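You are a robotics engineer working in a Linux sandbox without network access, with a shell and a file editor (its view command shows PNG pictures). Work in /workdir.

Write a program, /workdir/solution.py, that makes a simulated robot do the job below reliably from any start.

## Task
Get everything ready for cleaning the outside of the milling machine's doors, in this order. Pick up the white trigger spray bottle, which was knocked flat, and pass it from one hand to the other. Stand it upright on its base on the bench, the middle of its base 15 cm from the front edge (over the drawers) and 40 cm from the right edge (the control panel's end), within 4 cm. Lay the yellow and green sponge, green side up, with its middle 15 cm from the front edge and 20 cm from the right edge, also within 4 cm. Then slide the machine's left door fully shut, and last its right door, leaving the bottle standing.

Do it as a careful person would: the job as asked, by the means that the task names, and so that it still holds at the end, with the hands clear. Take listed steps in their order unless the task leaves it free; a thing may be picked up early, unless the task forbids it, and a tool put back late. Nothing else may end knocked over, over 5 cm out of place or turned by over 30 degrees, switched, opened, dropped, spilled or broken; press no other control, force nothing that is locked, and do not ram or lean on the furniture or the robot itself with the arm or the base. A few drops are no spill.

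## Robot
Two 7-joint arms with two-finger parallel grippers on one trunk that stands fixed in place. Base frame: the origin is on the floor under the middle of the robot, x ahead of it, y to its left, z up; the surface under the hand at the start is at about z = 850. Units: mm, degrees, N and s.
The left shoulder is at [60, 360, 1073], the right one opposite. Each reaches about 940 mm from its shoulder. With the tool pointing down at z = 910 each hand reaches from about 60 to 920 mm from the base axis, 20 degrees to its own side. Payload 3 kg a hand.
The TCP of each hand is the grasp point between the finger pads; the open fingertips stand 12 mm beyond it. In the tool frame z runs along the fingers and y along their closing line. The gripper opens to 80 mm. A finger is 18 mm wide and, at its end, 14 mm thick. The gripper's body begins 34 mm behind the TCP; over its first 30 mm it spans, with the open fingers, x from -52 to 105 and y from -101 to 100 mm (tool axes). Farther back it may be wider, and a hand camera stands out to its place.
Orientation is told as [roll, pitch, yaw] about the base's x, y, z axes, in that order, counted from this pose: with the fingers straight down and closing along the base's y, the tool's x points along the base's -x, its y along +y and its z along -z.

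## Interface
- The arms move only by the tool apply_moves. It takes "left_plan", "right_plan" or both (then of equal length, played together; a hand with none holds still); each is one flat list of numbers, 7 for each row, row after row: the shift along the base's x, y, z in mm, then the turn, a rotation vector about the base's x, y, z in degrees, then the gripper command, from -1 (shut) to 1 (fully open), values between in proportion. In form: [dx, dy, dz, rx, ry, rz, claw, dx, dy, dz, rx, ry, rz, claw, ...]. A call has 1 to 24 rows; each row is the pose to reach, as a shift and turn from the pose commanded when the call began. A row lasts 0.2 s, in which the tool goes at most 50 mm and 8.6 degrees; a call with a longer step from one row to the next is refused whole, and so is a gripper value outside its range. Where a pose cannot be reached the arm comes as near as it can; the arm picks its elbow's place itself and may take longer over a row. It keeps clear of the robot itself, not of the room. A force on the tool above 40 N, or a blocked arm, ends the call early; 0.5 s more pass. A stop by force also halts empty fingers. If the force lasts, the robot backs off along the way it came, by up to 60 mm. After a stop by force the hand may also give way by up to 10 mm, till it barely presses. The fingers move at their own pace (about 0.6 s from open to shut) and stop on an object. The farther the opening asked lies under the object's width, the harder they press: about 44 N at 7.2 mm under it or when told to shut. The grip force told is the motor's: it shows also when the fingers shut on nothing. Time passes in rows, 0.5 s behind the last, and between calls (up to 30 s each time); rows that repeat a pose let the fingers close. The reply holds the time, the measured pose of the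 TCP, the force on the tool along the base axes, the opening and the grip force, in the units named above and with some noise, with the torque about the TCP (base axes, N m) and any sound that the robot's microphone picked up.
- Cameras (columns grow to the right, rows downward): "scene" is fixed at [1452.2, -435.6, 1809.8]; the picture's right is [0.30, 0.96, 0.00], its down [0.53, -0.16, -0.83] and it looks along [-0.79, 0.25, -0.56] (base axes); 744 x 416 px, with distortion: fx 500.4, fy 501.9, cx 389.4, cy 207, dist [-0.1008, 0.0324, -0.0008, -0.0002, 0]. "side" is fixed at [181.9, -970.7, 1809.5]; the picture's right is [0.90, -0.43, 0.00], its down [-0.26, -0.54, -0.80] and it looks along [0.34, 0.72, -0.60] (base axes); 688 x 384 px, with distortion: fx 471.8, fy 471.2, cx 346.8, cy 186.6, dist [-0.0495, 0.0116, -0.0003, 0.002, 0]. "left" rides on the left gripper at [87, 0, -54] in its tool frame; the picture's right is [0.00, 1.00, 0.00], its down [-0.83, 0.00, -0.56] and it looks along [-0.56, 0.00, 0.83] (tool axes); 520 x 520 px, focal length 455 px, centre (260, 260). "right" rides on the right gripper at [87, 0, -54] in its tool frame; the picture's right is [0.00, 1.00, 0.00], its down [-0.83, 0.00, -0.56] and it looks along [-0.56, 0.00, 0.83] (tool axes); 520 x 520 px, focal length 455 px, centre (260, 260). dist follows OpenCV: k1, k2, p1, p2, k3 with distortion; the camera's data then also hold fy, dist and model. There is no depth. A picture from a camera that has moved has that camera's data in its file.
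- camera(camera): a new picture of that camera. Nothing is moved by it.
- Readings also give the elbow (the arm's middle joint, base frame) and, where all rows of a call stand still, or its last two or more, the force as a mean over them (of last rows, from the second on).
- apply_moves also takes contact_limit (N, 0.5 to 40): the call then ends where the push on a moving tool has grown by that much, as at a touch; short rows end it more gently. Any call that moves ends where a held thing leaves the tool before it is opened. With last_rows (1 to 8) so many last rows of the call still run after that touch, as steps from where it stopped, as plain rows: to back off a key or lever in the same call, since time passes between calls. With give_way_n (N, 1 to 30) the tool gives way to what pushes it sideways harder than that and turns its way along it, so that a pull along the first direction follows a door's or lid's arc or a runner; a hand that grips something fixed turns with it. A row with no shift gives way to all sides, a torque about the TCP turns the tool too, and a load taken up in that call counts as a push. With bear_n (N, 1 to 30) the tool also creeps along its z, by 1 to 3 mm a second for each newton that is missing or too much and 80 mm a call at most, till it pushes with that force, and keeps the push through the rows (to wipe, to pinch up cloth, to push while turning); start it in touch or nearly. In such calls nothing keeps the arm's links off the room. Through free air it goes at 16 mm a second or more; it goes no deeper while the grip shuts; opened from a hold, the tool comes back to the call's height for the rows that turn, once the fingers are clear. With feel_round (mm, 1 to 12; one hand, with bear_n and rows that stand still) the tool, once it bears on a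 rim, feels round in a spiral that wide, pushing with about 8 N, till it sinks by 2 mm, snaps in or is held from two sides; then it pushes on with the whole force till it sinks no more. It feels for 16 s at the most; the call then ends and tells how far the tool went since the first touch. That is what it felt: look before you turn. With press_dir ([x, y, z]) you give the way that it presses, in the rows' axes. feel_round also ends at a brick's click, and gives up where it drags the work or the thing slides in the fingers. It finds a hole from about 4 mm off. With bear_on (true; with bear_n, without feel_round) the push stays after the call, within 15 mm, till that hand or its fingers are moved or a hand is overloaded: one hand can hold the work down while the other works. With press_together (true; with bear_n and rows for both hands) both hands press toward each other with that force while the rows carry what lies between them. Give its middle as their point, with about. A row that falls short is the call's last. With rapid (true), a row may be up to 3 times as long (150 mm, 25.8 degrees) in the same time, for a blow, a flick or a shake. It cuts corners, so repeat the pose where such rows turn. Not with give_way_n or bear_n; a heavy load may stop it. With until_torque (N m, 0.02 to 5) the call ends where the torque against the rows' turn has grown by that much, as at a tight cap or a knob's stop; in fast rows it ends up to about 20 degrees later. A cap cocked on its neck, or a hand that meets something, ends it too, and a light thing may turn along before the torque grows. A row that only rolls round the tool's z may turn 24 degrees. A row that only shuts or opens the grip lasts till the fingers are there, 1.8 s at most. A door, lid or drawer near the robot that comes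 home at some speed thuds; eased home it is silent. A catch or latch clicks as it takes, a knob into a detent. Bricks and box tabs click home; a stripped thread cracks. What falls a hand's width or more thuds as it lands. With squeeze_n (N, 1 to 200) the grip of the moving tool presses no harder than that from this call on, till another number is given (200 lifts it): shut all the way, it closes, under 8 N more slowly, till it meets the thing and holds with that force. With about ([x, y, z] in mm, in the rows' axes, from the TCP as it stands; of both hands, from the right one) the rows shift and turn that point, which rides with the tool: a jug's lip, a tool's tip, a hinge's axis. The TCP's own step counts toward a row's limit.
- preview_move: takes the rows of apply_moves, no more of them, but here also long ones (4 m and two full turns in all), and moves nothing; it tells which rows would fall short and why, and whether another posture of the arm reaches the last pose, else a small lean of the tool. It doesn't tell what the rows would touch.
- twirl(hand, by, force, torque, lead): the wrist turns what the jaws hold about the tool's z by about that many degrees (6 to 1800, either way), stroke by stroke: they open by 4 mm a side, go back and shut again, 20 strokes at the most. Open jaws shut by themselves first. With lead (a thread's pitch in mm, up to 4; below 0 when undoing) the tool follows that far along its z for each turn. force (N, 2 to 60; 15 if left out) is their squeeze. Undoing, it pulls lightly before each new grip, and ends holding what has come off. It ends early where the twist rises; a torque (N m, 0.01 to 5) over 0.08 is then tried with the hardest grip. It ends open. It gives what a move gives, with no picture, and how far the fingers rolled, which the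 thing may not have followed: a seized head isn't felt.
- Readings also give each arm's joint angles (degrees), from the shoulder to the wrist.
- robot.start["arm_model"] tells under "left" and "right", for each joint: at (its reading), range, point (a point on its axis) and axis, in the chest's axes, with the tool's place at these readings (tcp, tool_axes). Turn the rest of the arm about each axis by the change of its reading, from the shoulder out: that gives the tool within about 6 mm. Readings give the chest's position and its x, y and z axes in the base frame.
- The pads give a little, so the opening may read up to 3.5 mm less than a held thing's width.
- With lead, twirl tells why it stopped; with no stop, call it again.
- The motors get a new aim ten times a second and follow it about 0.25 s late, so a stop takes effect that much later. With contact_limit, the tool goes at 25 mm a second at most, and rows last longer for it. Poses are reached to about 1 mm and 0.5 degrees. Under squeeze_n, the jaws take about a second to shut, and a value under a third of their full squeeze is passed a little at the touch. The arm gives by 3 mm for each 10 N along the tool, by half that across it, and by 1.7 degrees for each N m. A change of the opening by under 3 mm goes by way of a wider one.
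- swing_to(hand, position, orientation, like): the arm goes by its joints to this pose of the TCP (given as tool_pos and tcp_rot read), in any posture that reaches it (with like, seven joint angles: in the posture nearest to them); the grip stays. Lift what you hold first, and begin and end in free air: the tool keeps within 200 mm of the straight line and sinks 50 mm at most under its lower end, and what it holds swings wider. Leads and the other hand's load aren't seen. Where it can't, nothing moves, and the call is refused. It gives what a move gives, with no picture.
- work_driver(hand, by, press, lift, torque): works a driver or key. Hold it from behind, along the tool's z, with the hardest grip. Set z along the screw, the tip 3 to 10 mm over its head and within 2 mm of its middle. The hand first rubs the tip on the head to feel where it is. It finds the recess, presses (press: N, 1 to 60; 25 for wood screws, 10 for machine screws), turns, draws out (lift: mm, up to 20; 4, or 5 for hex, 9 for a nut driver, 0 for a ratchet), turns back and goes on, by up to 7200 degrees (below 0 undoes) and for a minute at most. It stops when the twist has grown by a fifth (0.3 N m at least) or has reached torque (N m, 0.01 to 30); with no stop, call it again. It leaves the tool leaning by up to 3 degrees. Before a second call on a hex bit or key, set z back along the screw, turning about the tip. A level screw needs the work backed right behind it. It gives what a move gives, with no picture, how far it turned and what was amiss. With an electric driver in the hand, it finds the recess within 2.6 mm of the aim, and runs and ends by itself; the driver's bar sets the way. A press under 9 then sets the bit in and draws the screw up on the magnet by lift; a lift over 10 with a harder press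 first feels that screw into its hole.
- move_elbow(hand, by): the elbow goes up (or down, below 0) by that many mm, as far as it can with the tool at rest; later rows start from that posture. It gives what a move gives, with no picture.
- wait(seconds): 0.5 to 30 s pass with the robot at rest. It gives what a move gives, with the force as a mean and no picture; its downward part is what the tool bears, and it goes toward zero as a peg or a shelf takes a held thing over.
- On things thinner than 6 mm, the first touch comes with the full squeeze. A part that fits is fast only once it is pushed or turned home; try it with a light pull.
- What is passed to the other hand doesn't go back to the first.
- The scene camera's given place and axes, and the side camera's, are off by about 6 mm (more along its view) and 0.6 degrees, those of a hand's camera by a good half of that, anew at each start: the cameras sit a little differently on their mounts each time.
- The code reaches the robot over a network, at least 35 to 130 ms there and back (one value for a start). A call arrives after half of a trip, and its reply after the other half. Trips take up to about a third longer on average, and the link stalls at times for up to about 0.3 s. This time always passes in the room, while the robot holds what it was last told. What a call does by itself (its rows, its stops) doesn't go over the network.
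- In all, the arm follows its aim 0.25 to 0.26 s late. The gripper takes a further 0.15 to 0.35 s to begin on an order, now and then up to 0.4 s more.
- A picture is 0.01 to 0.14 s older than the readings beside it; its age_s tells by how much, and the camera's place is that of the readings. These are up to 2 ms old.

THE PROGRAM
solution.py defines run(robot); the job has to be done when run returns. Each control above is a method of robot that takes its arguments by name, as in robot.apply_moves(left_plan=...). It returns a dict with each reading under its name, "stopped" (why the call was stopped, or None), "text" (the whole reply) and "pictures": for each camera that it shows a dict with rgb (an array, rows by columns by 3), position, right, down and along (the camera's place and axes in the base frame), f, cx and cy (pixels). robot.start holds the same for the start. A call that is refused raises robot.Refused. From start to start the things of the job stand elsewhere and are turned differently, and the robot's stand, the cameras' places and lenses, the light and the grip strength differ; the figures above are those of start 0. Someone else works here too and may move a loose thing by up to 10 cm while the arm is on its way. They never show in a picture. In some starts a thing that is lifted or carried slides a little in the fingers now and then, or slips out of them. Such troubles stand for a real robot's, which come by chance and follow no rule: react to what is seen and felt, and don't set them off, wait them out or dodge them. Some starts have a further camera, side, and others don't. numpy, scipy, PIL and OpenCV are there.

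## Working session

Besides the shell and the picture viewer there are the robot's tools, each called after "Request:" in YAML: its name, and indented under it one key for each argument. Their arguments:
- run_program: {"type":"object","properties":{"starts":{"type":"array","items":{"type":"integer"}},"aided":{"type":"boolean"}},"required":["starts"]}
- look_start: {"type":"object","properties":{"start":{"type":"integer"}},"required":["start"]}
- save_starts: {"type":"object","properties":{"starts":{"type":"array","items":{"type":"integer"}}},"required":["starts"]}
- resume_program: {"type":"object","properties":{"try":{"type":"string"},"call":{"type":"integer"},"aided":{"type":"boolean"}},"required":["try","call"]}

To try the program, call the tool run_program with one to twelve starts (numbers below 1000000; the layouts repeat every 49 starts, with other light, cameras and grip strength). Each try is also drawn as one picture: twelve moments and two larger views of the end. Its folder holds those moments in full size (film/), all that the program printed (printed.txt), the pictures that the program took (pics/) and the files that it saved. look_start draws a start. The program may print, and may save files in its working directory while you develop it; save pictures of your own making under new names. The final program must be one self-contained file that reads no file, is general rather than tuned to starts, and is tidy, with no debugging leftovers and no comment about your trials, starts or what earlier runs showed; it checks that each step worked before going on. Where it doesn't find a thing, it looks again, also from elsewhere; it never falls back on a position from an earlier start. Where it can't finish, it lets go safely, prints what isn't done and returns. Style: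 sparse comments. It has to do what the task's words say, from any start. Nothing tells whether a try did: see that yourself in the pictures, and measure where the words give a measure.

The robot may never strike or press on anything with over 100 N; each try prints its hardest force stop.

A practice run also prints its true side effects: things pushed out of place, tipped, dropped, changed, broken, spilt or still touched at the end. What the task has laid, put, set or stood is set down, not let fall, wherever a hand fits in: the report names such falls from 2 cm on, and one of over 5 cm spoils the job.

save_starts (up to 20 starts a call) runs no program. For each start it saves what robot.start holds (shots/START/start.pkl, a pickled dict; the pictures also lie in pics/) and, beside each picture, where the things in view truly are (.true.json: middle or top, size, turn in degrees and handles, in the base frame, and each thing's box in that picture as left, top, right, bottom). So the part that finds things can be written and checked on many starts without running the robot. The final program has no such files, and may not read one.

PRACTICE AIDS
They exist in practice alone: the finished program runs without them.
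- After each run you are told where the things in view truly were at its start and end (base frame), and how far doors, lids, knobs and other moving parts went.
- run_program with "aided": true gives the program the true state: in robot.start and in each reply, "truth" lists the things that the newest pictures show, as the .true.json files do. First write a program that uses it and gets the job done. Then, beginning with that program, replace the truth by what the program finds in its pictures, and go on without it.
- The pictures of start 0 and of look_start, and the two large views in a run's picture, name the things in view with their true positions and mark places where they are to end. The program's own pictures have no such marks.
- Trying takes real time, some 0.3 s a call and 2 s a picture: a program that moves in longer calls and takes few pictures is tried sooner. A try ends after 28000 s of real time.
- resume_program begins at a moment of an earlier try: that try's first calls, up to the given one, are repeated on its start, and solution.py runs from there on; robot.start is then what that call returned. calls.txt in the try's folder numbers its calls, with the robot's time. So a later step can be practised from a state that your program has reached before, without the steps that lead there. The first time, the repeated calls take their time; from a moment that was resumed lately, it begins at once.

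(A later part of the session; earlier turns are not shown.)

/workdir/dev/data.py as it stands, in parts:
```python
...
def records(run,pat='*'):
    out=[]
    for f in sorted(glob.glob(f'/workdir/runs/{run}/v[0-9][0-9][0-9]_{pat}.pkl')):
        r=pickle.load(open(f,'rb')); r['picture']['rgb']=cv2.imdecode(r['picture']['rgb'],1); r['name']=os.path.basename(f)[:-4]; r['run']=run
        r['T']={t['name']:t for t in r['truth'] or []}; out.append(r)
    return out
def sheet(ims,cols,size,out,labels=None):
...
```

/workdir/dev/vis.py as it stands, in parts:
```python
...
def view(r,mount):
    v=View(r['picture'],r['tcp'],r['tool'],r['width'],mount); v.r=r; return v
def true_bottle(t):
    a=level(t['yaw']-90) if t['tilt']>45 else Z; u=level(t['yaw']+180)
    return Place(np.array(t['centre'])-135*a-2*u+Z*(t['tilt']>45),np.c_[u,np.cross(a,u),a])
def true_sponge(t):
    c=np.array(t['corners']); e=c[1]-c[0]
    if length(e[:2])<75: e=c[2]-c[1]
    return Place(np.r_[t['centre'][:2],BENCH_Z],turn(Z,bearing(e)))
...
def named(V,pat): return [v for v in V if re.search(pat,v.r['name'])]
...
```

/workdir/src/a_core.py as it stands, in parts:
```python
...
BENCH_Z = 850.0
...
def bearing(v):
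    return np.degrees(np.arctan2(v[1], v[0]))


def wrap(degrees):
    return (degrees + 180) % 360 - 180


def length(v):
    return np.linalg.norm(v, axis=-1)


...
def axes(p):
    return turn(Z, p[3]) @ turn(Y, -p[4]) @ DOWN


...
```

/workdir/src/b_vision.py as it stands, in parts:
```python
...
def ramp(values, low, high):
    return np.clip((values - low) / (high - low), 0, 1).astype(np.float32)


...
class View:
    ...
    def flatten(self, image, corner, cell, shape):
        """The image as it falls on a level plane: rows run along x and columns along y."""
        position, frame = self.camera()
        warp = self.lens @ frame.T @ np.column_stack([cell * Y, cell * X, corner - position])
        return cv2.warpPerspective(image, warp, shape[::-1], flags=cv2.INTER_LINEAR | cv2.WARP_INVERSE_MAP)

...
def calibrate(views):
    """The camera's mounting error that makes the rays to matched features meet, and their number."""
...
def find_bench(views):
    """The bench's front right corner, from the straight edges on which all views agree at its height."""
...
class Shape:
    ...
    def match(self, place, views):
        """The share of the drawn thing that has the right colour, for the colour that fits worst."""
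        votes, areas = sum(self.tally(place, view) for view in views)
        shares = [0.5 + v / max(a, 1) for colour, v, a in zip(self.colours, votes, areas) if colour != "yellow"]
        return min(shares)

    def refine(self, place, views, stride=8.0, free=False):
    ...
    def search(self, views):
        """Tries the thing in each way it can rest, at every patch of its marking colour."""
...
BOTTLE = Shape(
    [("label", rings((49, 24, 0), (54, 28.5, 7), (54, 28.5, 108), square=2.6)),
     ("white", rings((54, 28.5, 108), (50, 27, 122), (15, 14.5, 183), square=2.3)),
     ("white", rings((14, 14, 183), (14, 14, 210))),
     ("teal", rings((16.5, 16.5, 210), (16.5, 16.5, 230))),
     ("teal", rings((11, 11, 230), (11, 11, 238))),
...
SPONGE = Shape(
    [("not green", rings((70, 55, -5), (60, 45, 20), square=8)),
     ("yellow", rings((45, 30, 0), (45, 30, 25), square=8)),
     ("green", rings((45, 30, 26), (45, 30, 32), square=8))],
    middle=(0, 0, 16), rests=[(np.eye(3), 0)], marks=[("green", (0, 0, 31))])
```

```bash
cd /workdir && cat src/d_job.py dev/truth.py dev/log.py
```

```text
BOTTLE_GOAL, SPONGE_GOAL, SPONGE_WAITS = (150, 400), (150, 200), (175, 90)
NECK, HEAD = 192, 254
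CARRY = 40
REACH = 942

# The neck's height over the bench, the hand's pitch and its shift toward the base, as the bottle rises.
RAISING = [(78, 0, -3), (121, 15, 0), (156, 30, 10), (181, 45, 25), (205, 62, 40), (NECK + CARRY + 5, 80, 40)]


class Job:
    def __init__(self, robot):
        self.link = Link(robot)
        self.left, self.right = Hand(self.link, "left"), Hand(self.link, "right")
        self.bench = self.bottle = self.sponge = self.cloud = None
        self.passed = False

    def spot(self, from_front, from_right, height=0):
        return self.bench.origin + self.bench.axes @ (from_front, from_right, height)

    def facing(self, heading):
        return bearing(self.bench.axes[:, 0]) + heading

    def look(self, hand, target, distance, heading, tilt):
        hand.travel(viewpoint(target, distance, hand.within_turn(heading, target), tilt), self.cloud)
        return hand.picture()

    def rest(self, hand):
        hand.travel(pose((400, 520 * hand.outward, BENCH_Z + 430), 25 * hand.outward, 0), self.cloud)

    def survey(self):
        views = {}
        for hand in (self.left, self.right):
            target = np.array([610, 230 * hand.outward, BENCH_Z])
            views[hand] = [hand.picture()]
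            for distance, heading, tilt in ((430, -35, 22), (520, 10, 2), (400, 55, 28), (440, 110, 14)):
                views[hand].append(self.look(hand, target, distance, -heading * hand.outward, tilt))
            if hand is self.left:
                views[hand].append(self.look(hand, np.array([440, 280, BENCH_Z]), 540, 0, 4))
                self.rest(hand)
        for distance, heading, tilt in ((470, 55, 20), (520, 0, 4), (470, -30, 22)):
            views[self.right].append(self.look(self.right, np.array([400, -420, BENCH_Z]), distance, heading, tilt))
        self.bench = self.find_bench(views)

    # The sponge

    def sponge_grasp(self, hand):
        centre = self.sponge.origin + 27 * Z
        heading = bearing(self.sponge.axes[:, 0])
        middle = hand.azimuth(centre) - 45 * hand.outward
        return pose(centre, middle + wrap(2 * (heading - middle)) / 2, 0)

    def hover_over_sponge(self, hand):
        for _ in range(5):
            grasp = self.sponge_grasp(hand)
            hand.travel(backed(grasp, 85), self.cloud)
            self.see_sponge(hand, [hand.picture()])
            seen = self.sponge_grasp(hand)
            if length(seen[:3] - grasp[:3]) < 8 and abs(seen[3] - grasp[3]) < 8:
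                return seen
        raise Failed("the sponge could not be seen steadily")

    def move_sponge(self, hand, target, via, tolerance):
        for _ in range(6):
            grasp = self.hover_over_sponge(hand)
            if length((self.sponge.origin - target)[:2]) < tolerance:
                return
            hand.reach(backed(grasp, 35))
            if not hand.glide(grasp, contact_limit=6) and hand.here()[2] > grasp[2] + 7:
                hand.glide(backed(grasp, 85))
                continue
            hand.grip(13)
            heading = self.facing(-90 * hand.outward)
            stops = [pose((*point[:2], grasp[2] + CARRY), heading, 0) for point in (*via, target)]
            for p in [backed(grasp, CARRY), *stops]:
                if not (hand.holds() and hand.glide(p, step=30)):
                    break
            if hand.holds():
                hand.glide(backed(hand.here(), 12 - CARRY))
                hand.glide(backed(hand.here(), -25), step=3, contact_limit=3)
                self.sponge = Place(np.r_[hand.here()[:2], BENCH_Z], turn(Z, hand.heading))
            hand.set_opening(80)
            hand.glide(backed(hand.here(), 60))
        raise Failed("the sponge could not be put in its place")

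    def clear_sponge(self):
        self.search_sponge(self.right)
        self.move_sponge(self.right, self.spot(*SPONGE_WAITS), [self.spot(200, 380), self.spot(205, 200)], 45)

    def lay_sponge(self):
        self.move_sponge(self.right, self.spot(*SPONGE_GOAL), [], 15)

    # The bottle

    def neck_grasp(self, hand):
        origin, (_, face, axis) = self.bottle.origin, self.bottle.axes.T
        neck = origin + NECK * axis - 2 * self.bottle.axes[:, 0]
        return pose(neck, hand.within_turn(bearing(axis), neck), 0)

    def take_by_neck(self, hand):
        hand.set_opening(48)
        for _ in range(5):
            grasp = self.neck_grasp(hand)
            views = [self.look(hand, self.bottle.origin + 140 * self.bottle.axes[:, 2], 380, grasp[3], 8)]
            hand.travel(backed(grasp, 95))
            self.see_bottle(hand, views + [hand.picture()])
            seen = self.neck_grasp(hand)
            if length(seen[:3] - grasp[:3]) < 12 and abs(seen[3] - grasp[3]) < 8:
                break
        else:
            raise Failed("the bottle could not be seen steadily")
        hand.reach(backed(seen, 40))
        if hand.glide(seen, contact_limit=8):
            hand.grip(200)
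        return hand.holds()

    def raise_bottle(self, hand):
        grasp = hand.here()
        for height, pitch, shift in RAISING:
            point = np.r_[grasp[:2], BENCH_Z + height] - shift * level(grasp[3])
            if not (hand.glide(pose(point, grasp[3], pitch), step=15, swing=5) and hand.holds()):
                return False
        return True

    def carry_bottle(self, hand, point):
        heading, start = self.facing(-90 * hand.outward), hand.here()
        end = pose(point + (NECK + CARRY) * Z, heading, 90)
        tipped = backed(end, 120) + (0, 0, 0, 0, 8)
        first = pose(start[:3] + 0.15 * (end - start)[:3], (start[3] + heading) / 2, 88)
        return all(hand.glide(p, step=20, swing=5) and hand.holds() for p in (first, tipped, end))

    def pass_bottle(self):
        giver, taker = self.left, self.right
        self.link.call("wait", seconds=0.6)
        neck = giver.here()
        head = pose(neck[:3] + (HEAD - NECK) * Z, self.facing(0), 0)
        taker.set_opening(52)
        taker.travel(backed(head, 70))
        taker.picture()
        taker.reach(backed(head, 40))
        if giver.holds() and taker.glide(head, contact_limit=6):
            taker.grip(200)
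        if not taker.holds():
            taker.set_opening(52)
            taker.glide(backed(head, 120))
            return False
        giver.set_opening(42)
        self.passed = True
        giver.glide(backed(neck, 110), step=20)
        return taker.holds()

    def lower_bottle(self, hand, grip_height):
        over = pose(self.spot(*BOTTLE_GOAL, grip_height + CARRY), *hand.here()[3:])
        if hand.glide(over, step=15) and hand.holds():
            hand.glide(shifted(over, (18 - CARRY) * Z), step=10)
            hand.glide(shifted(over, -(CARRY + 15) * Z), step=3, contact_limit=4)
        hand.set_opening(60)
        hand.glide(backed(hand.here(), 110), step=20)

    def stand_bottle(self):
        self.rest(self.right)
        self.search_bottle(self.left)
        for _ in range(5):
            if (self.take_by_neck(self.left) and self.raise_bottle(self.left)
                    and self.carry_bottle(self.left, self.spot(BOTTLE_GOAL[0], BOTTLE_GOAL[1] + 50))
                    and self.pass_bottle()):
                self.lower_bottle(self.right, HEAD)
                break
            self.left.set_opening(56)
            self.left.glide(backed(self.left.here(), 110))
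            self.search_bottle(self.left)
        self.right.set_opening(80)
        goal = self.spot(*BOTTLE_GOAL)
        self.bottle = Place(goal, turn(Z, self.facing(180)))
        self.cloud = bottle_cloud(self.bottle)
        self.left.glide(shifted(self.left.here(), (0, 150, 100)) - (0, 0, 0, 0, 45))
        self.left.set_opening(80)
        self.rest(self.left)
        views = [self.look(self.right, goal + 150 * Z, 400, heading, 40) for heading in (70, 115)]
        self.see_bottle(self.right, views)

    # The doors

    def at_handle(self, hand, bar, short=0):
        """The pose with the bar between the fingers: high where the arm has reach to spare."""
        toward = bar - hand.arm.shoulder[:2]
        far = min(length(toward) - 3, REACH) - short
        height = np.interp(far + short, (885, REACH), (330, 250))
        pitch = np.interp(far, (700, 800, 905, REACH), (55, 73, 73, 68.5))
        return pose((*hand.arm.shoulder[:2] + far * toward / length(toward), BENCH_Z + height), bearing(toward), pitch)

    def shut_door(self, hand):
        bar = self.find_handle(hand)
        way = -hand.outward * self.bench.axes[:2, 1]
        hand.set_opening(66)
        hand.travel(self.at_handle(hand, bar, 110), self.cloud)
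        hand.picture()
        hand.reach(self.at_handle(hand, bar, 45))
        hand.glide(self.at_handle(hand, bar), contact_limit=8)
        hand.set_opening(34)
        self.link.heard = ""
        travel = stalls = 0
        while travel < 600 and stalls < 2 and "click" not in self.link.heard:
            before = hand.here()
            moved = hand.glide(self.at_handle(hand, bar + (travel + 25) * way), step=5, contact_limit=24)
            gain = (hand.here() - before)[:2] @ way
            travel += 25 if moved else max(gain, 0)
            stalls = stalls + 1 if gain < 4 else 0
        hand.set_opening(44)
        hand.glide(shifted(hand.here(), -110 * level(hand.heading)) - (0, 0, -40, 0, 12))
        hand.picture()
        hand.set_opening(80)
        self.rest(hand)

    def work(self):
        self.survey()
        self.clear_sponge()
        self.stand_bottle()
        self.lay_sponge()
        self.rest(self.right)
        self.shut_door(self.left)
        self.shut_door(self.right)


def run(robot):
    Job(robot).work()


# ---- practice overlay: truth in place of vision
def _ring(a,b,h,n=16,e=2.6):
    t=np.linspace(0,2*np.pi,n,endpoint=False); c,s=np.cos(t),np.sin(t)
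    return np.c_[a*np.sign(c)*abs(c)**(2/e),b*np.sign(s)*abs(s)**(2/e),np.full(n,h)]
_cloud=np.vstack([_ring(55,29,h) for h in(0,30,55,80,110)]+[_ring(42,24,135),_ring(28,19,160),_ring(16,16,190,8),_ring(17,17,220,8)]+[[[u,n,h]] for u in(59,30,0,-25,-47) for n in(-13,13) for h in(235,270)])
def bottle_cloud(p): return p.origin+_cloud@p.axes.T
def _T(self,name):
    self.known=getattr(self,'known',{})
    t=_truth(self.link.state,name) or self.known.get(name) or _truth(self.link.robot.start,name); self.known[name]=t
    return t
def _bench(self,views): return Place(np.array(_T(self,'loading bench')['top'])-(305,625,0),np.eye(3))
def _sponge(self,hand,views=None):
    t=_T(self,'sponge'); c=np.array(t['corners']); e=c[1]-c[0]
    if length(e[:2])<75: e=c[2]-c[1]
    self.sponge=Place(np.r_[t['centre'][:2],BENCH_Z],turn(Z,bearing(e)))
def _bottle(self,hand,views=None):
    t=_T(self,'spray bottle'); a=level(t['yaw']-90) if t['tilt']>45 else Z; u=level(t['yaw']+180)
    self.bottle=Place(np.array(t['centre'])-135*a-2*u+Z,np.c_[u,np.cross(a,u),a])
def _ss(self,hand):
    self.look(hand,self.spot(220,600),520,20,4); _sponge(self,hand)
def _sb(self,hand):
    self.look(hand,self.spot(200,850),520,-40,4); _bottle(self,hand)
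def _handle(self,hand):
    t=self.spot(650,480+385*hand.outward,290)
    for h in(-22,22,0): self.look(hand,t,360,h,86)
    return np.array(_T(self,hand.side+' sliding door')['handles'][0][:2])
Job.find_bench=_bench; Job.see_sponge=_sponge; Job.see_bottle=_bottle; Job.search_sponge=_ss; Job.search_bottle=_sb; Job.find_handle=_handle


# ---- practice overlay: logging
import pickle, sys, traceback
_log = open("log.txt", "w")
_n = [0]
def _truth(state, name):
    for t in state.get("truth") or []:
        if t["name"] == name: return t
_I = lambda v: [int(round(x)) for x in v]
def note(*a):
    print(*a, file=_log); _log.flush()
_call = Link.call
def _logged(self, name, **kw):
    st = _call(self, name, **kw); _n[0] += 1
    f = sys._getframe(1); names = []
    while f and len(names) < 5:
        if f.f_code.co_name not in ("send", "<genexpr>", "<listcomp>", "_pic"): names.append(f.f_code.co_name)
        f = f.f_back
    side = kw.get("hand") or kw.get("camera") or ("left" if "left_plan" in kw else "right")
    b, s = _truth(st, "spray bottle"), _truth(st, "sponge")
    d = [_truth(st, x + " sliding door") for x in ("left", "right")]
    note(_n[0], st["time_s"], name[:5], "<".join(names[:3]), side[0], _I(st[side + "_tool_pos"]), "F", _I(st[side + "_wrist_force"]), "w", st[side + "_width"], int(st[side + "_grip_force"]),
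         "q", _I(st[side + "_joint angles"]), *(("B", _I(b["centre"]), b["yaw"], b.get("tilt")) if b else ()), *(("S", _I(s["centre"])) if s else ()), *[x["now"] for x in d if x],
         (st["stopped"] or "")[:110], *[l[:110] for l in st["text"].splitlines() if "heard" in l or "short" in l])
    return st
Link.call = _logged
_picture = Hand.picture
def _pic(self):
    v = _picture(self); st = self.link.state
    who = sys._getframe(1)
    while who.f_code.co_name in ("look", "<listcomp>"): who = who.f_back
    p = dict(st["pictures"][self.side]); p["rgb"] = cv2.imencode(".png", p["rgb"])[1]
    pickle.dump(dict(picture=p, tcp=self.read("tool_pos"), tool=self.tool(), width=self.read("width"), truth=st.get("truth"), mount=self.mount.copy()),
                open(f"v{_n[0]:03d}_{self.side}_{who.f_code.co_name}.pkl", "wb"))
    return v
Hand.picture = _pic
```

```bash
cd /workdir && cat dev/vis.py dev/data.py dev/t.py dev/t2.py dev/lg.sh dev/ed.py dev/mont.py; ls runs | tail -15; ls runs/013_start9 | head -50; nproc
```

```text
import sys,time; sys.path.insert(0,'/workdir/dev')
from data import *
exec(open('/workdir/src/a_core.py').read()); exec(open('/workdir/src/b_vision.py').read())
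np.set_printoptions(precision=2,suppress=True,linewidth=170)
def view(r,mount):
    v=View(r['picture'],r['tcp'],r['tool'],r['width'],mount); v.r=r; return v
def true_bottle(t):
    a=level(t['yaw']-90) if t['tilt']>45 else Z; u=level(t['yaw']+180)
    return Place(np.array(t['centre'])-135*a-2*u+Z*(t['tilt']>45),np.c_[u,np.cross(a,u),a])
def true_sponge(t):
    c=np.array(t['corners']); e=c[1]-c[0]
    if length(e[:2])<75: e=c[2]-c[1]
    return Place(np.r_[t['centre'][:2],BENCH_Z],turn(Z,bearing(e)))
def overlay(shape,place,v):
    c=cv2.resize(shape.draw(place,v),None,fx=2,fy=2,interpolation=cv2.INTER_NEAREST); im=v.rgb.copy()
    e=(c!=np.roll(c,1,0))|(c!=np.roll(c,1,1)); im[e]=(255,0,0); return im
def shades(v):
    c=v.colours; return 255*(c['white'][...,None]*(1,1,1)+c['teal'][...,None]*(0,.7,1)+c['green'][...,None]*(0,.8,0)+c['yellow'][...,None]*(1,.7,0))
def calibrated(run):
    out={}
    for side in('left','right'):
        R=records(run,side+'_*'); m=np.zeros(6); V=[view(r,m) for r in R]
        m[:]=calibrate([v for v in V if re.search('survey|handle',v.r['name'])]+[v for v in V if '__s' in v.r['name']][:1])[0]; out[side]=V
    return out
def named(V,pat): return [v for v in V if re.search(pat,v.r['name'])]
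RUNS=['010_start11']+['012_start%d'%i for i in(2,21,29,38,48)]
import glob,pickle,cv2,numpy as np,os,re
def records(run,pat='*'):
    out=[]
    for f in sorted(glob.glob(f'/workdir/runs/{run}/v[0-9][0-9][0-9]_{pat}.pkl')):
        r=pickle.load(open(f,'rb')); r['picture']['rgb']=cv2.imdecode(r['picture']['rgb'],1); r['name']=os.path.basename(f)[:-4]; r['run']=run
        r['T']={t['name']:t for t in r['truth'] or []}; out.append(r)
    return out
def sheet(ims,cols,size,out,labels=None):
    o=[]
    for i,im in enumerate(ims):
        if im.ndim==2: im=cv2.cvtColor(np.clip(im,0,255).astype(np.uint8),cv2.COLOR_GRAY2RGB)
        im=cv2.resize(np.clip(im,0,255).astype(np.uint8)[...,::-1],size,interpolation=cv2.INTER_AREA)
        if labels: cv2.putText(im,labels[i],(3,12),0,0.4,(0,255,255),1)
        o.append(im)
    while len(o)%cols: o.append(o[0]*0)
    cv2.imwrite(out,np.vstack([np.hstack(o[i:i+cols]) for i in range(0,len(o),cols)]))
from vis import *
ims=[]
for run in RUNS:
    C=calibrated(run); L,R=C['left'],C['right']
    t=time.time(); b=find_bench(named(L+R,'survey')); top=np.array(L[0].r['T']['loading bench']['top'])
    print(run,'bench',b and (b.origin-top+(305,625,0),bearing(b.axes[:,0])),'%.1fs'%(time.time()-t))
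    V=named(L,'__sb')[:1]; t=time.time(); p=BOTTLE.search(V); tb=true_bottle(V[0].r['T']['spray bottle'])
    err=lambda p,tb:((p.origin+192*p.axes[:,2]-tb.origin-192*tb.axes[:,2])@tb.axes,Rotation.from_matrix(tb.axes.T@p.axes).as_rotvec(degrees=True))
    print('  search',*err(p,tb),'%.2f %.1fs'%(BOTTLE.match(p,V),time.time()-t))
    W=named(L,'take_by')[:2]; p=BOTTLE.refine(p,W); print('  close',*err(p,tb),'%.2f'%BOTTLE.match(p,W))
    t=time.time(); p6=BOTTLE.refine(p,W,free=True); print('  free',*err(p6,tb),'%.2f %.1fs'%(BOTTLE.match(p6,W),time.time()-t))
    S=named(R,'stand_bottle'); ps=BOTTLE.search(S); print('  stand',*err(ps,true_bottle(S[0].r['T']['spray bottle'])),'%.2f'%BOTTLE.match(ps,S))
    U=named(R,'__ss'); s=SPONGE.search(U); ts=true_sponge(U[0].r['T']['sponge']); H=named(R,'hover')[:1]; s2=SPONGE.refine(s,H)
    print('  sponge',s.origin-ts.origin,s2.origin-ts.origin,'%.1f'%(wrap(2*(bearing(s2.axes[:,0])-bearing(ts.axes[:,0])))/2),'%.2f %.2f'%(SPONGE.match(s,U),SPONGE.match(s2,H)))
    if len(ims)<15: ims+=[overlay(BOTTLE,p,W[0]),overlay(BOTTLE,p,W[1]),overlay(BOTTLE,ps,S[0]),overlay(SPONGE,s2,H[0]),shades(S[0])]
sheet(ims,5,(390,390),'m1.png')
exec(open('dev/t.py').read().split("if __name__")[0])
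s,T=load(0)
for top in [(535,25),(535,75),(535,125),(535,175),(585,75),(585,125),(585,175)]:
    top=np.array([*top,850.]); G=top+[-155,-225,0]; cloud=cloud0+G
    for side,y0,y1,zs in(('right',-529,-176,(1120,1180,1230)),('left',239,-114,(1090,1130)),('right',-60,-114,(1130,1180))):
        arm=Arm(s,side)
        for z in zs:
            out=[]
            for pitch in(74,80):
                o=[]
                for y in (y0,y1):
                    b=np.array([top[0]+343,top[1]+y,z]); hd=bearing(b-arm.shoulder); p=pose(b-4*level(hd),hd,pitch)
                    q=arm.plain(p); q,e=arm.solve(p,q); o.append('e%2.0f q4 %3.0f q6 %3.0f gap %3.0f'%(e,q[3],q[5],arm.gap(q,cloud)))
                out.append(' | '.join(o))
            print(top[:2],side[0],y0,z,'  ||  '.join(out))
#!/bin/bash
# usage: lg.sh run pattern first last
grep -v " camer \| picture<" runs/$1/log.txt | grep -E "$2" | sed -n "${3:-1},${4:-15}p" | sed 's/apply //; s/glide<//; s/; the commanded.*//; s/stopped in row//; s/the force on the tool changed.*/TOUCH/; s/out of reach, approached as far as the arm can//; s/, /,/g' | cut -c1-${5:-200}
def sub(p,a,b,n=1):
    p='/workdir/src/'+p; s=open(p).read(); assert s.count(a)>=1,(p,a); assert n==0 or s.count(a)==n,(p,a,s.count(a)); open(p,'w').write(s.replace(a,b))
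def between(p,a,b,new):
    p='/workdir/src/'+p; s=open(p).read(); i=s.index(a); j=s.index(b,i) if b else len(s); open(p,'w').write(s[:i]+new+s[j:])
import sys, cv2, numpy as np
def mont(files,cols,w,h,out):
    ims=[]
    for f in files:
        im=cv2.imread(f)
        if im is None: im=np.zeros((h,w,3),np.uint8)
        im=cv2.resize(im,(w,h),interpolation=cv2.INTER_AREA)
        cv2.putText(im,f[-32:],(3,12),0,0.4,(0,255,255),1)
        ims.append(im)
    while len(ims)%cols: ims.append(np.zeros((h,w,3),np.uint8))
    cv2.imwrite(out,np.vstack([np.hstack(ims[i:i+cols]) for i in range(0,len(ims),cols)]))
if __name__=='__main__':
    mont(sys.argv[5:],int(sys.argv[2]),int(sys.argv[3]),int(sys.argv[4]),sys.argv[1])
011_start11
012_start2
012_start20
012_start21
012_start25
012_start29
012_start38
012_start48
012_start9
013_start13
013_start20
013_start25
013_start27
013_start44
013_start9
calls.txt
film
film.png
log.txt
pics
printed.txt
solution.py
v002_left_survey.pkl
v005_left_survey.pkl
v010_left_survey.pkl
v013_left_survey.pkl
v016_left_survey.pkl
v019_left_survey.pkl
v022_right_survey.pkl
v025_right_survey.pkl
v030_right_survey.pkl
v033_right_survey.pkl
v036_right_survey.pkl
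v039_right_survey.pkl
v042_right_survey.pkl
v047_right_survey.pkl
v052_right__ss.pkl
v055_right_hover_over_sponge.pkl
v062_right_hover_over_sponge.pkl
v069_right_hover_over_sponge.pkl
v076_right_hover_over_sponge.pkl
v083_right_hover_over_sponge.pkl
v090_right_hover_over_sponge.pkl
2
```

```bash
cd /workdir/dev && cat > s1.py <<'E'
from vis import *
R=records('013_start9','*')
sheet([r['picture']['rgb'] for r in R[:16]],6,(320,320),'m1.png',[r['name'] for r in R[:16]])
E
python3 s1.py
cat > t.py <<'E'
from vis import *
RUNS=['013_start%d'%i for i in(9,13,20,25,27,44)]
for run in RUNS:
    out={}
    for side in('left','right'):
        R=records(run,side+'_*'); m=np.zeros(6); V=[view(r,m) for r in R]; t=time.time()
        m[:],n=calibrate(named(V,'survey')); out[side]=V
        m2,n2=calibrate(V[:22]) if 0 else (m,n)
        print(run,side,m,n,'%.1fs'%(time.time()-t))
    L,R=out['left'],out['right']
    t=time.time(); b=find_bench(named(L+R,'survey')); top=np.array(L[0].r['T']['loading bench']['top'])
    print(run,'bench',b and (b.origin-top+(305,625,0),bearing(b.axes[:,0])),'%.1fs'%(time.time()-t))
    U=named(R,'__ss'); s=SPONGE.search(U); ts=true_sponge(U[0].r['T']['sponge']); H=named(R,'hover')[:1]; s2=SPONGE.refine(s,H)
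    print('  sponge',s.origin-ts.origin,s2.origin-ts.origin,'%.1f'%(wrap(2*(bearing(s2.axes[:,0])-bearing(ts.axes[:,0])))/2),'%.2f %.2f'%(SPONGE.match(s,U),SPONGE.match(s2,H)))
    V=named(L,'__sb')[:1]
    if not V: continue
    t=time.time(); p=BOTTLE.search(V); tb=true_bottle(V[0].r['T']['spray bottle'])
    err=lambda p,tb:((p.origin+192*p.axes[:,2]-tb.origin-192*tb.axes[:,2])@tb.axes,Rotation.from_matrix(tb.axes.T@p.axes).as_rotvec(degrees=True))
    print('  search',*err(p,tb),'%.2f %.1fs'%(BOTTLE.match(p,V),time.time()-t))
    W=named(L,'take_by')[:2]; p=BOTTLE.refine(p,W); print('  close',*err(p,tb),'%.2f'%BOTTLE.match(p,W))
    S=named(R,'stand_bottle'); ps=BOTTLE.search(S); print('  stand',*err(ps,true_bottle(S[0].r['T']['spray bottle'])),'%.2f'%BOTTLE.match(ps,S))
E
python3 t.py
```

```text
013_start9 left [-0.65 -0.86  0.43  0.24 -0.14 -0.62] 780 1.7s
013_start9 right [ 0.66 -2.04  0.33  0.12 -0.38  0.22] 652 2.4s
013_start9 bench (array([-3.,  3.,  0.]), np.float64(0.0)) 0.6s
  sponge [-1.39  0.46  0.  ] [ 0.05 -2.17  0.  ] -0.1 0.92 0.94
013_start13 left [ 1.59 -2.61  6.71  0.26 -0.21 -0.27] 361 1.1s
013_start13 right [-0.99  0.55  0.39  0.29 -0.05  0.16] 728 3.3s
013_start13 bench (array([-3.,  5.,  0.]), np.float64(0.0)) 1.0s
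  sponge [0.2 1.5 0. ] [-2.13  0.28  0.  ] 1.2 0.95 0.94
  search [-0.97  0.   -1.66] [ 0.  -0.7  0. ] 0.84 1.2s
  close [-1.07  0.   -2.28] [ 0.  -0.8  0. ] 0.81
  stand [-0.54  0.04  0.  ] [ 0.    0.   -2.77] 0.76
013_start20 left [ 3.55 -2.12 -3.77 -0.16 -0.03  0.14] 448 2.3s
013_start20 right [ 0.29 -0.2  -2.68  0.03 -0.26 -0.02] 814 2.7s
013_start20 bench None 0.8s
  sponge [2.56 0.25 0.  ] [ 0.9  -2.28  0.  ] 0.7 0.96 0.93
  search [ 0.19  0.   -1.96] [ 0.   -0.66  0.  ] 0.84 1.2s
  close [ 0.85  0.   -2.53] [ 0.   -0.37  0.  ] 0.83
  stand [-2.16  1.12  0.  ] [ 0.    0.   -2.27] 0.74
013_start25 left [-2.95  1.6   1.16 -0.1   0.06  0.26] 563 1.6s
013_start25 right [-0.08  2.03 -4.57  0.05  0.09 -0.41] 765 2.5s
013_start25 bench None 1.0s
  sponge [-0.11  1.23  0.  ] [ 0.89 -1.99  0.  ] 0.2 0.96 0.93
  search [-0.67  0.   -4.29] [ 0.   -0.34  0.  ] 0.85 1.2s
  close [-0.59  0.   -4.3 ] [ 0.   -0.39  0.  ] 0.83
  stand [-0.42  0.86  0.  ] [ 0.    0.   -2.83] 0.82
013_start27 left [ 2.15  0.06  0.97 -0.25 -0.2  -0.3 ] 627 1.2s
013_start27 right [-0.15  1.22  1.25  0.01 -0.22 -0.36] 861 1.9s
013_start27 bench None 0.7s
  sponge [1.27 0.34 0.  ] [ 0.27 -1.45  0.  ] 0.7 0.98 0.93
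  search [ 0.9   0.   -1.71] [ 0.   -0.03  0.  ] 0.83 1.2s
  close [ 0.37  0.   -3.11] [ 0. -1.  0.] 0.75
  stand [-1.45 -0.83  0.  ] [ 0.    0.   -1.59] 0.78
013_start44 left [ 4.62 -4.18 -1.81 -0.19  0.52  0.24] 541 1.3s
013_start44 right [ 1.67 -0.08 -0.65 -0.12  0.21 -0.01] 780 1.8s
013_start44 bench None 0.8s
  sponge [ 0.18 -1.23  0.  ] [ 1.4  -1.16  0.  ] -1.7 0.96 0.94
  search [ 0.16  0.   -2.48] [ 0.   -0.36  0.  ] 0.79 0.8s
  close [ 0.52  0.   -2.97] [ 0.   -0.76  0.  ] 0.75
  stand [0.01 2.19 0.  ] [ 0.    0.   -2.76] 0.70
```

View /workdir/dev/m1.png

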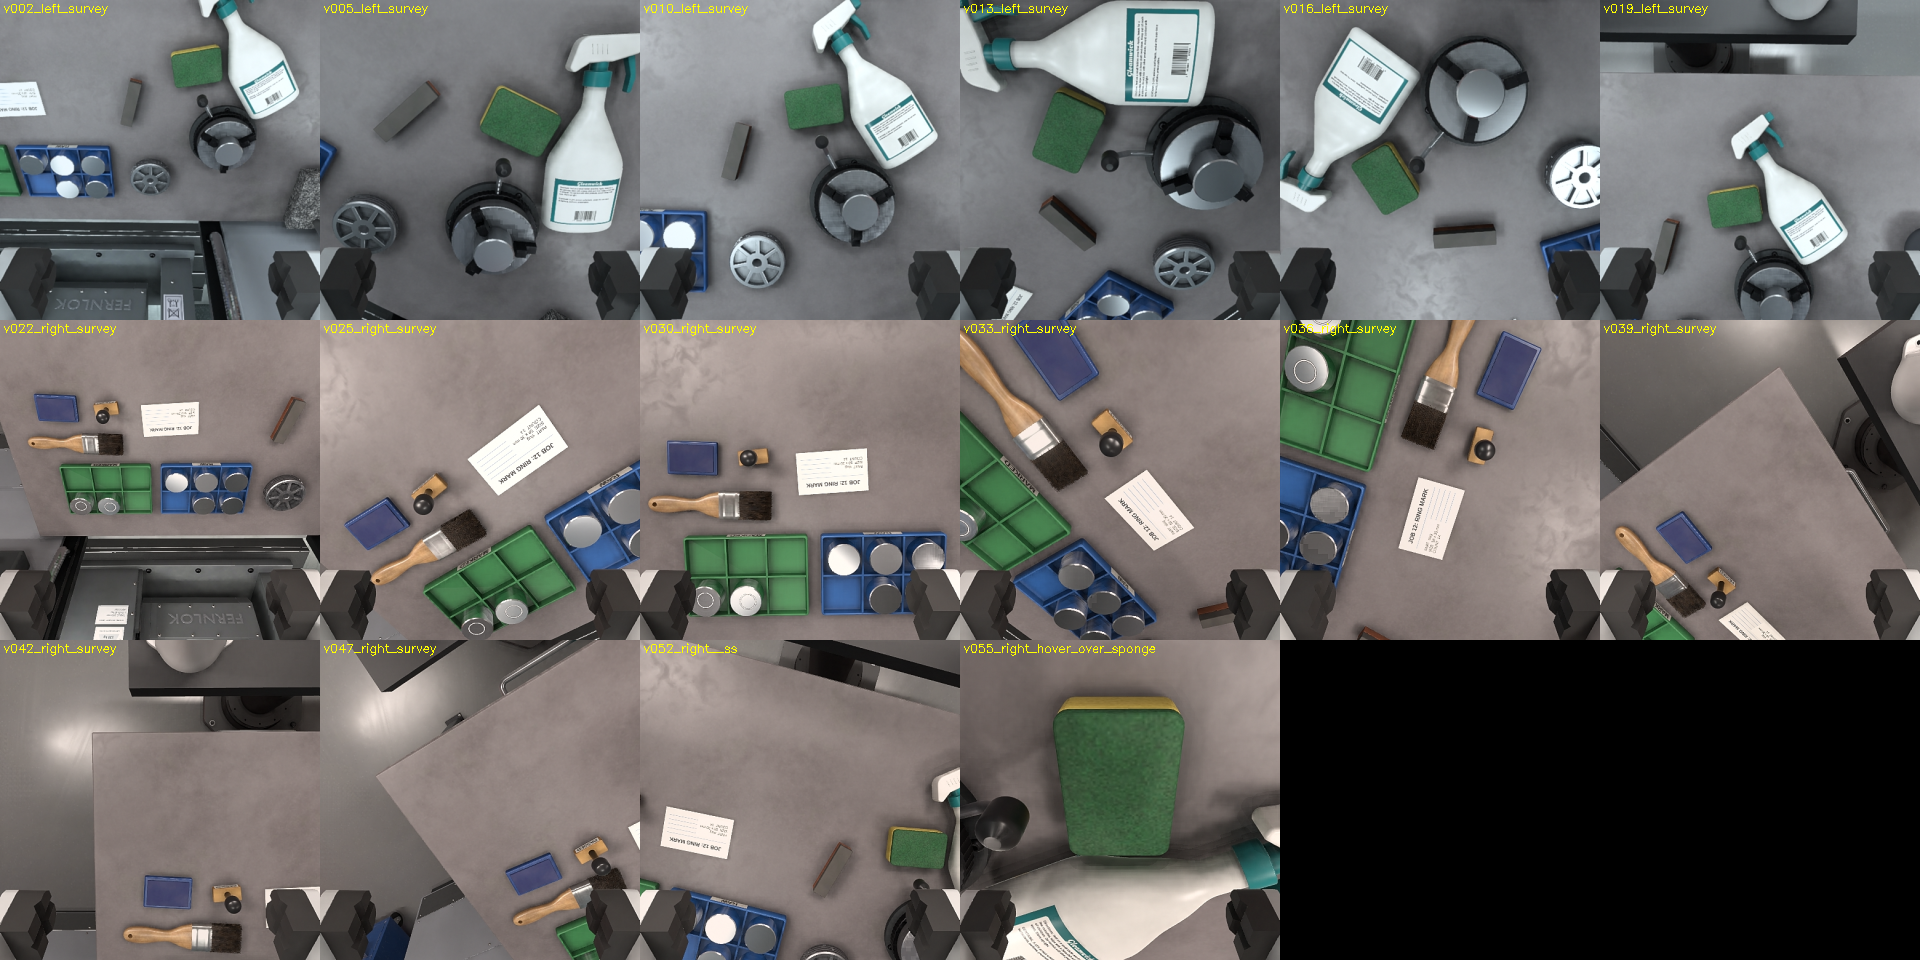

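```bash
cd /workdir/dev && cat > s1.py <<'E'
from vis import *
ims=[];lab=[]
for i in (13,20,25,27,44):
    R=records('013_start%d'%i,'*survey')
    for r in [R[5],R[6]]+R[-3:]: ims.append(r['picture']['rgb']); lab.append('%d '%i+r['name'])
sheet(ims,5,(300,300),'m1.png',lab)
E
python3 s1.py
```

```text
(no output)
```

View /workdir/dev/m1.png

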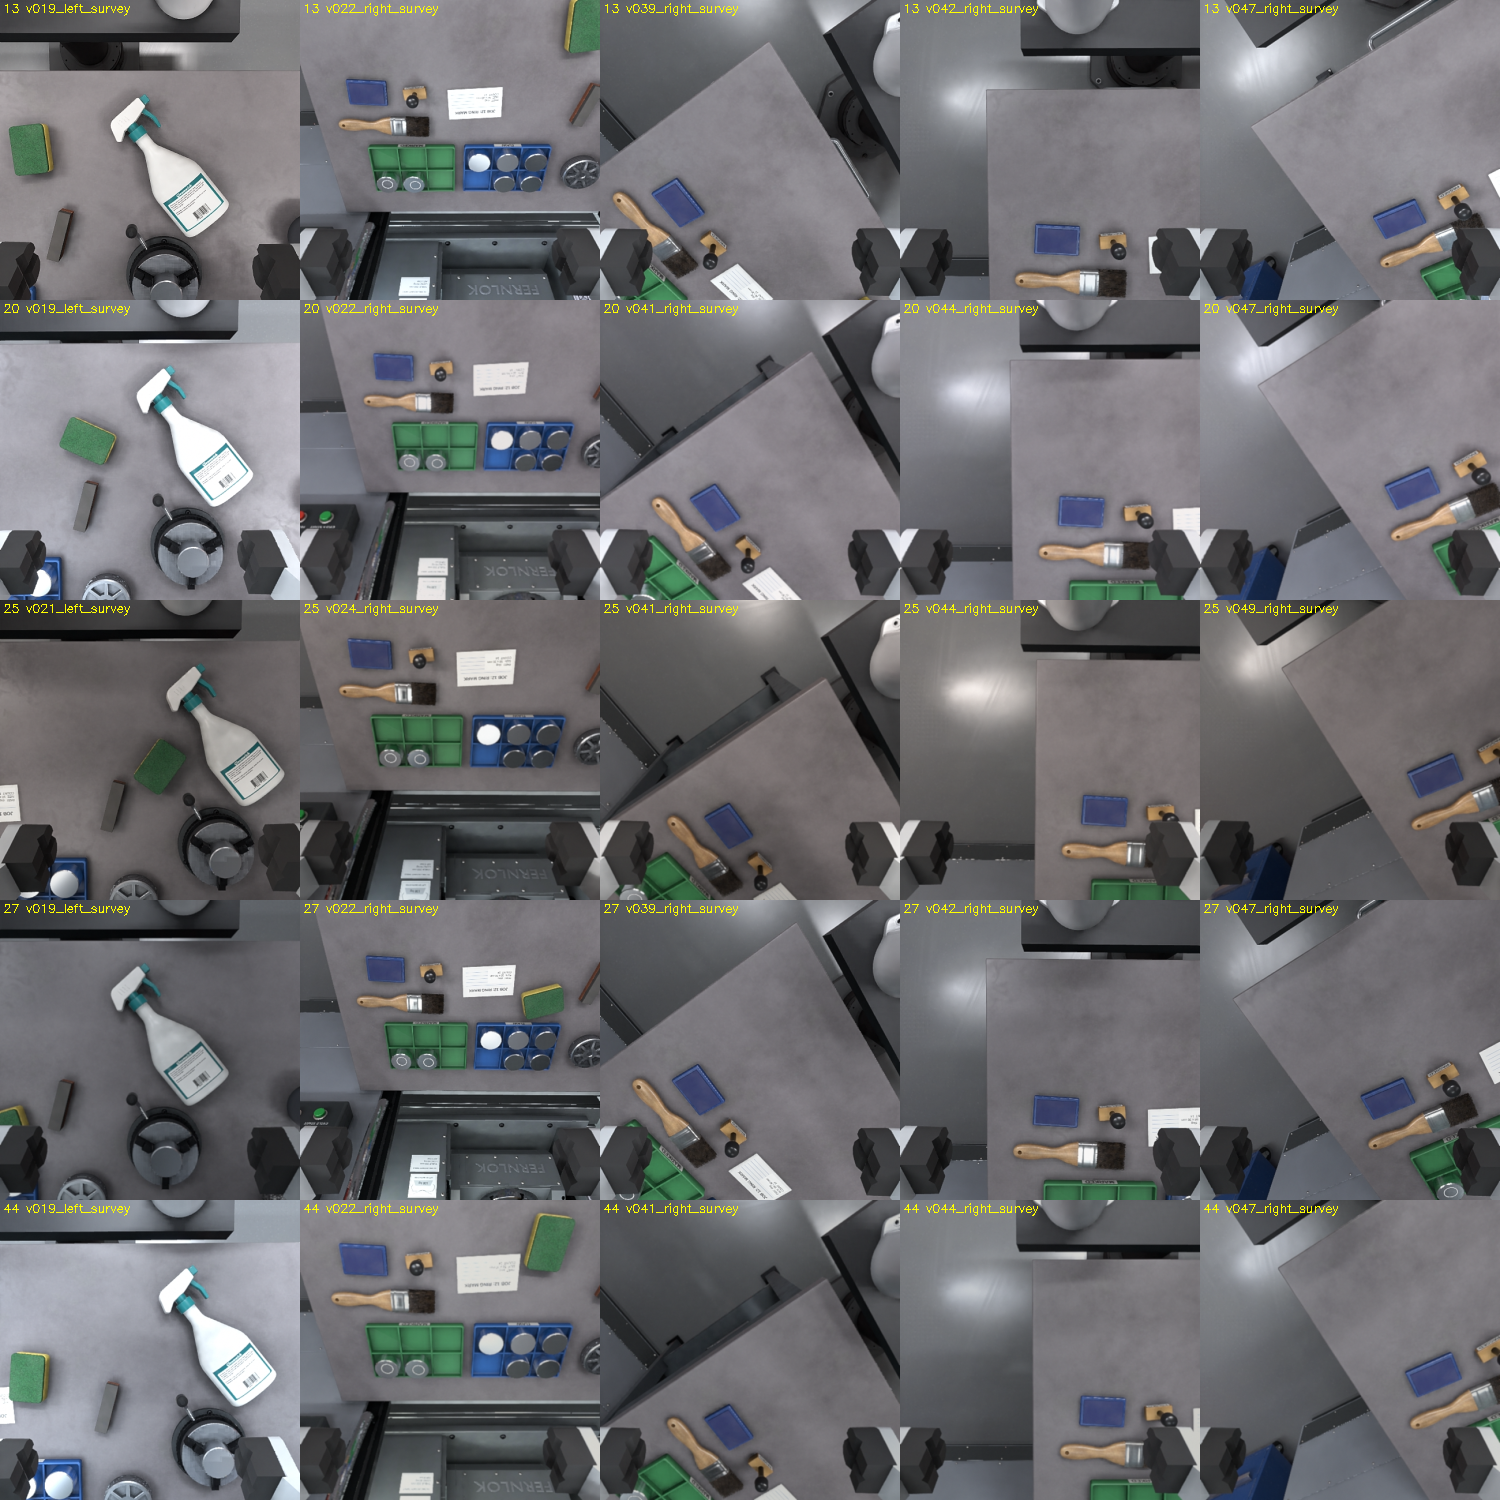

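```bash
cd /workdir/dev && cat > cache.py <<'E'
from vis import *
import os
def cal(run):
    f=f'/workdir/runs/{run}/mounts.pkl'
    M=pickle.load(open(f,'rb')) if os.path.exists(f) else {}
    out={}
    for side in('left','right'):
        m=np.zeros(6); V=[view(r,m) for r in records(run,side+'_*')]
        if side not in M: M[side]=calibrate(named(V,'survey'))[0]
        m[:]=M[side]; out[side]=V
    pickle.dump(M,open(f,'wb')); return out
NEW=['013_start%d'%i for i in(9,13,20,25,27,44)]
OLD=RUNS
E
cat > s2.py <<'E'
from cache import *
ims=[]
for run in NEW[2:]+['012_start38']:
    C=cal(run); V=named(C['left']+C['right'],'survey')
    corner, cell, shape = np.array([60, -860, BENCH_Z]), 2.0, (330, 700)
    tot=np.zeros((2,*shape)); seen=np.zeros(shape); mean=np.zeros((*shape,3))
    for v in V:
        flat = v.flatten(np.log(cv2.GaussianBlur(v.rgb.astype(np.float32), (0, 0), 0.7) + 10), corner, cell, shape)
        valid = cv2.erode(v.flatten(v.free, corner, cell, shape), np.ones((15, 15))) > 0
        seen+=valid; mean+=np.exp(flat)*valid[...,None]
        if not valid.any(): continue
        for edge, (size, order) in zip(tot, (((15, 1), (0, 1)), ((1, 15), (1, 0)))):
            slope = length(cv2.Sobel(cv2.blur(flat, size), -1, *order))
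            wide=cv2.blur(slope,tuple(1 if s>1 else 11 for s in size))
            s=ramp((slope-wide)/np.median(slope[valid]),0.7,3)
            edge+=cv2.dilate(s,np.ones(size[::-1])[:3,:3])*valid
    a=tot/np.maximum(seen,1)*(seen>1)
    ims+=[mean/np.maximum(seen,1)[...,None],255*np.dstack([a[0],a[1],seen/12])]
sheet(ims,2,(700,330),'m1.png')
E
python3 s2.py
```

```text
(no output)
```

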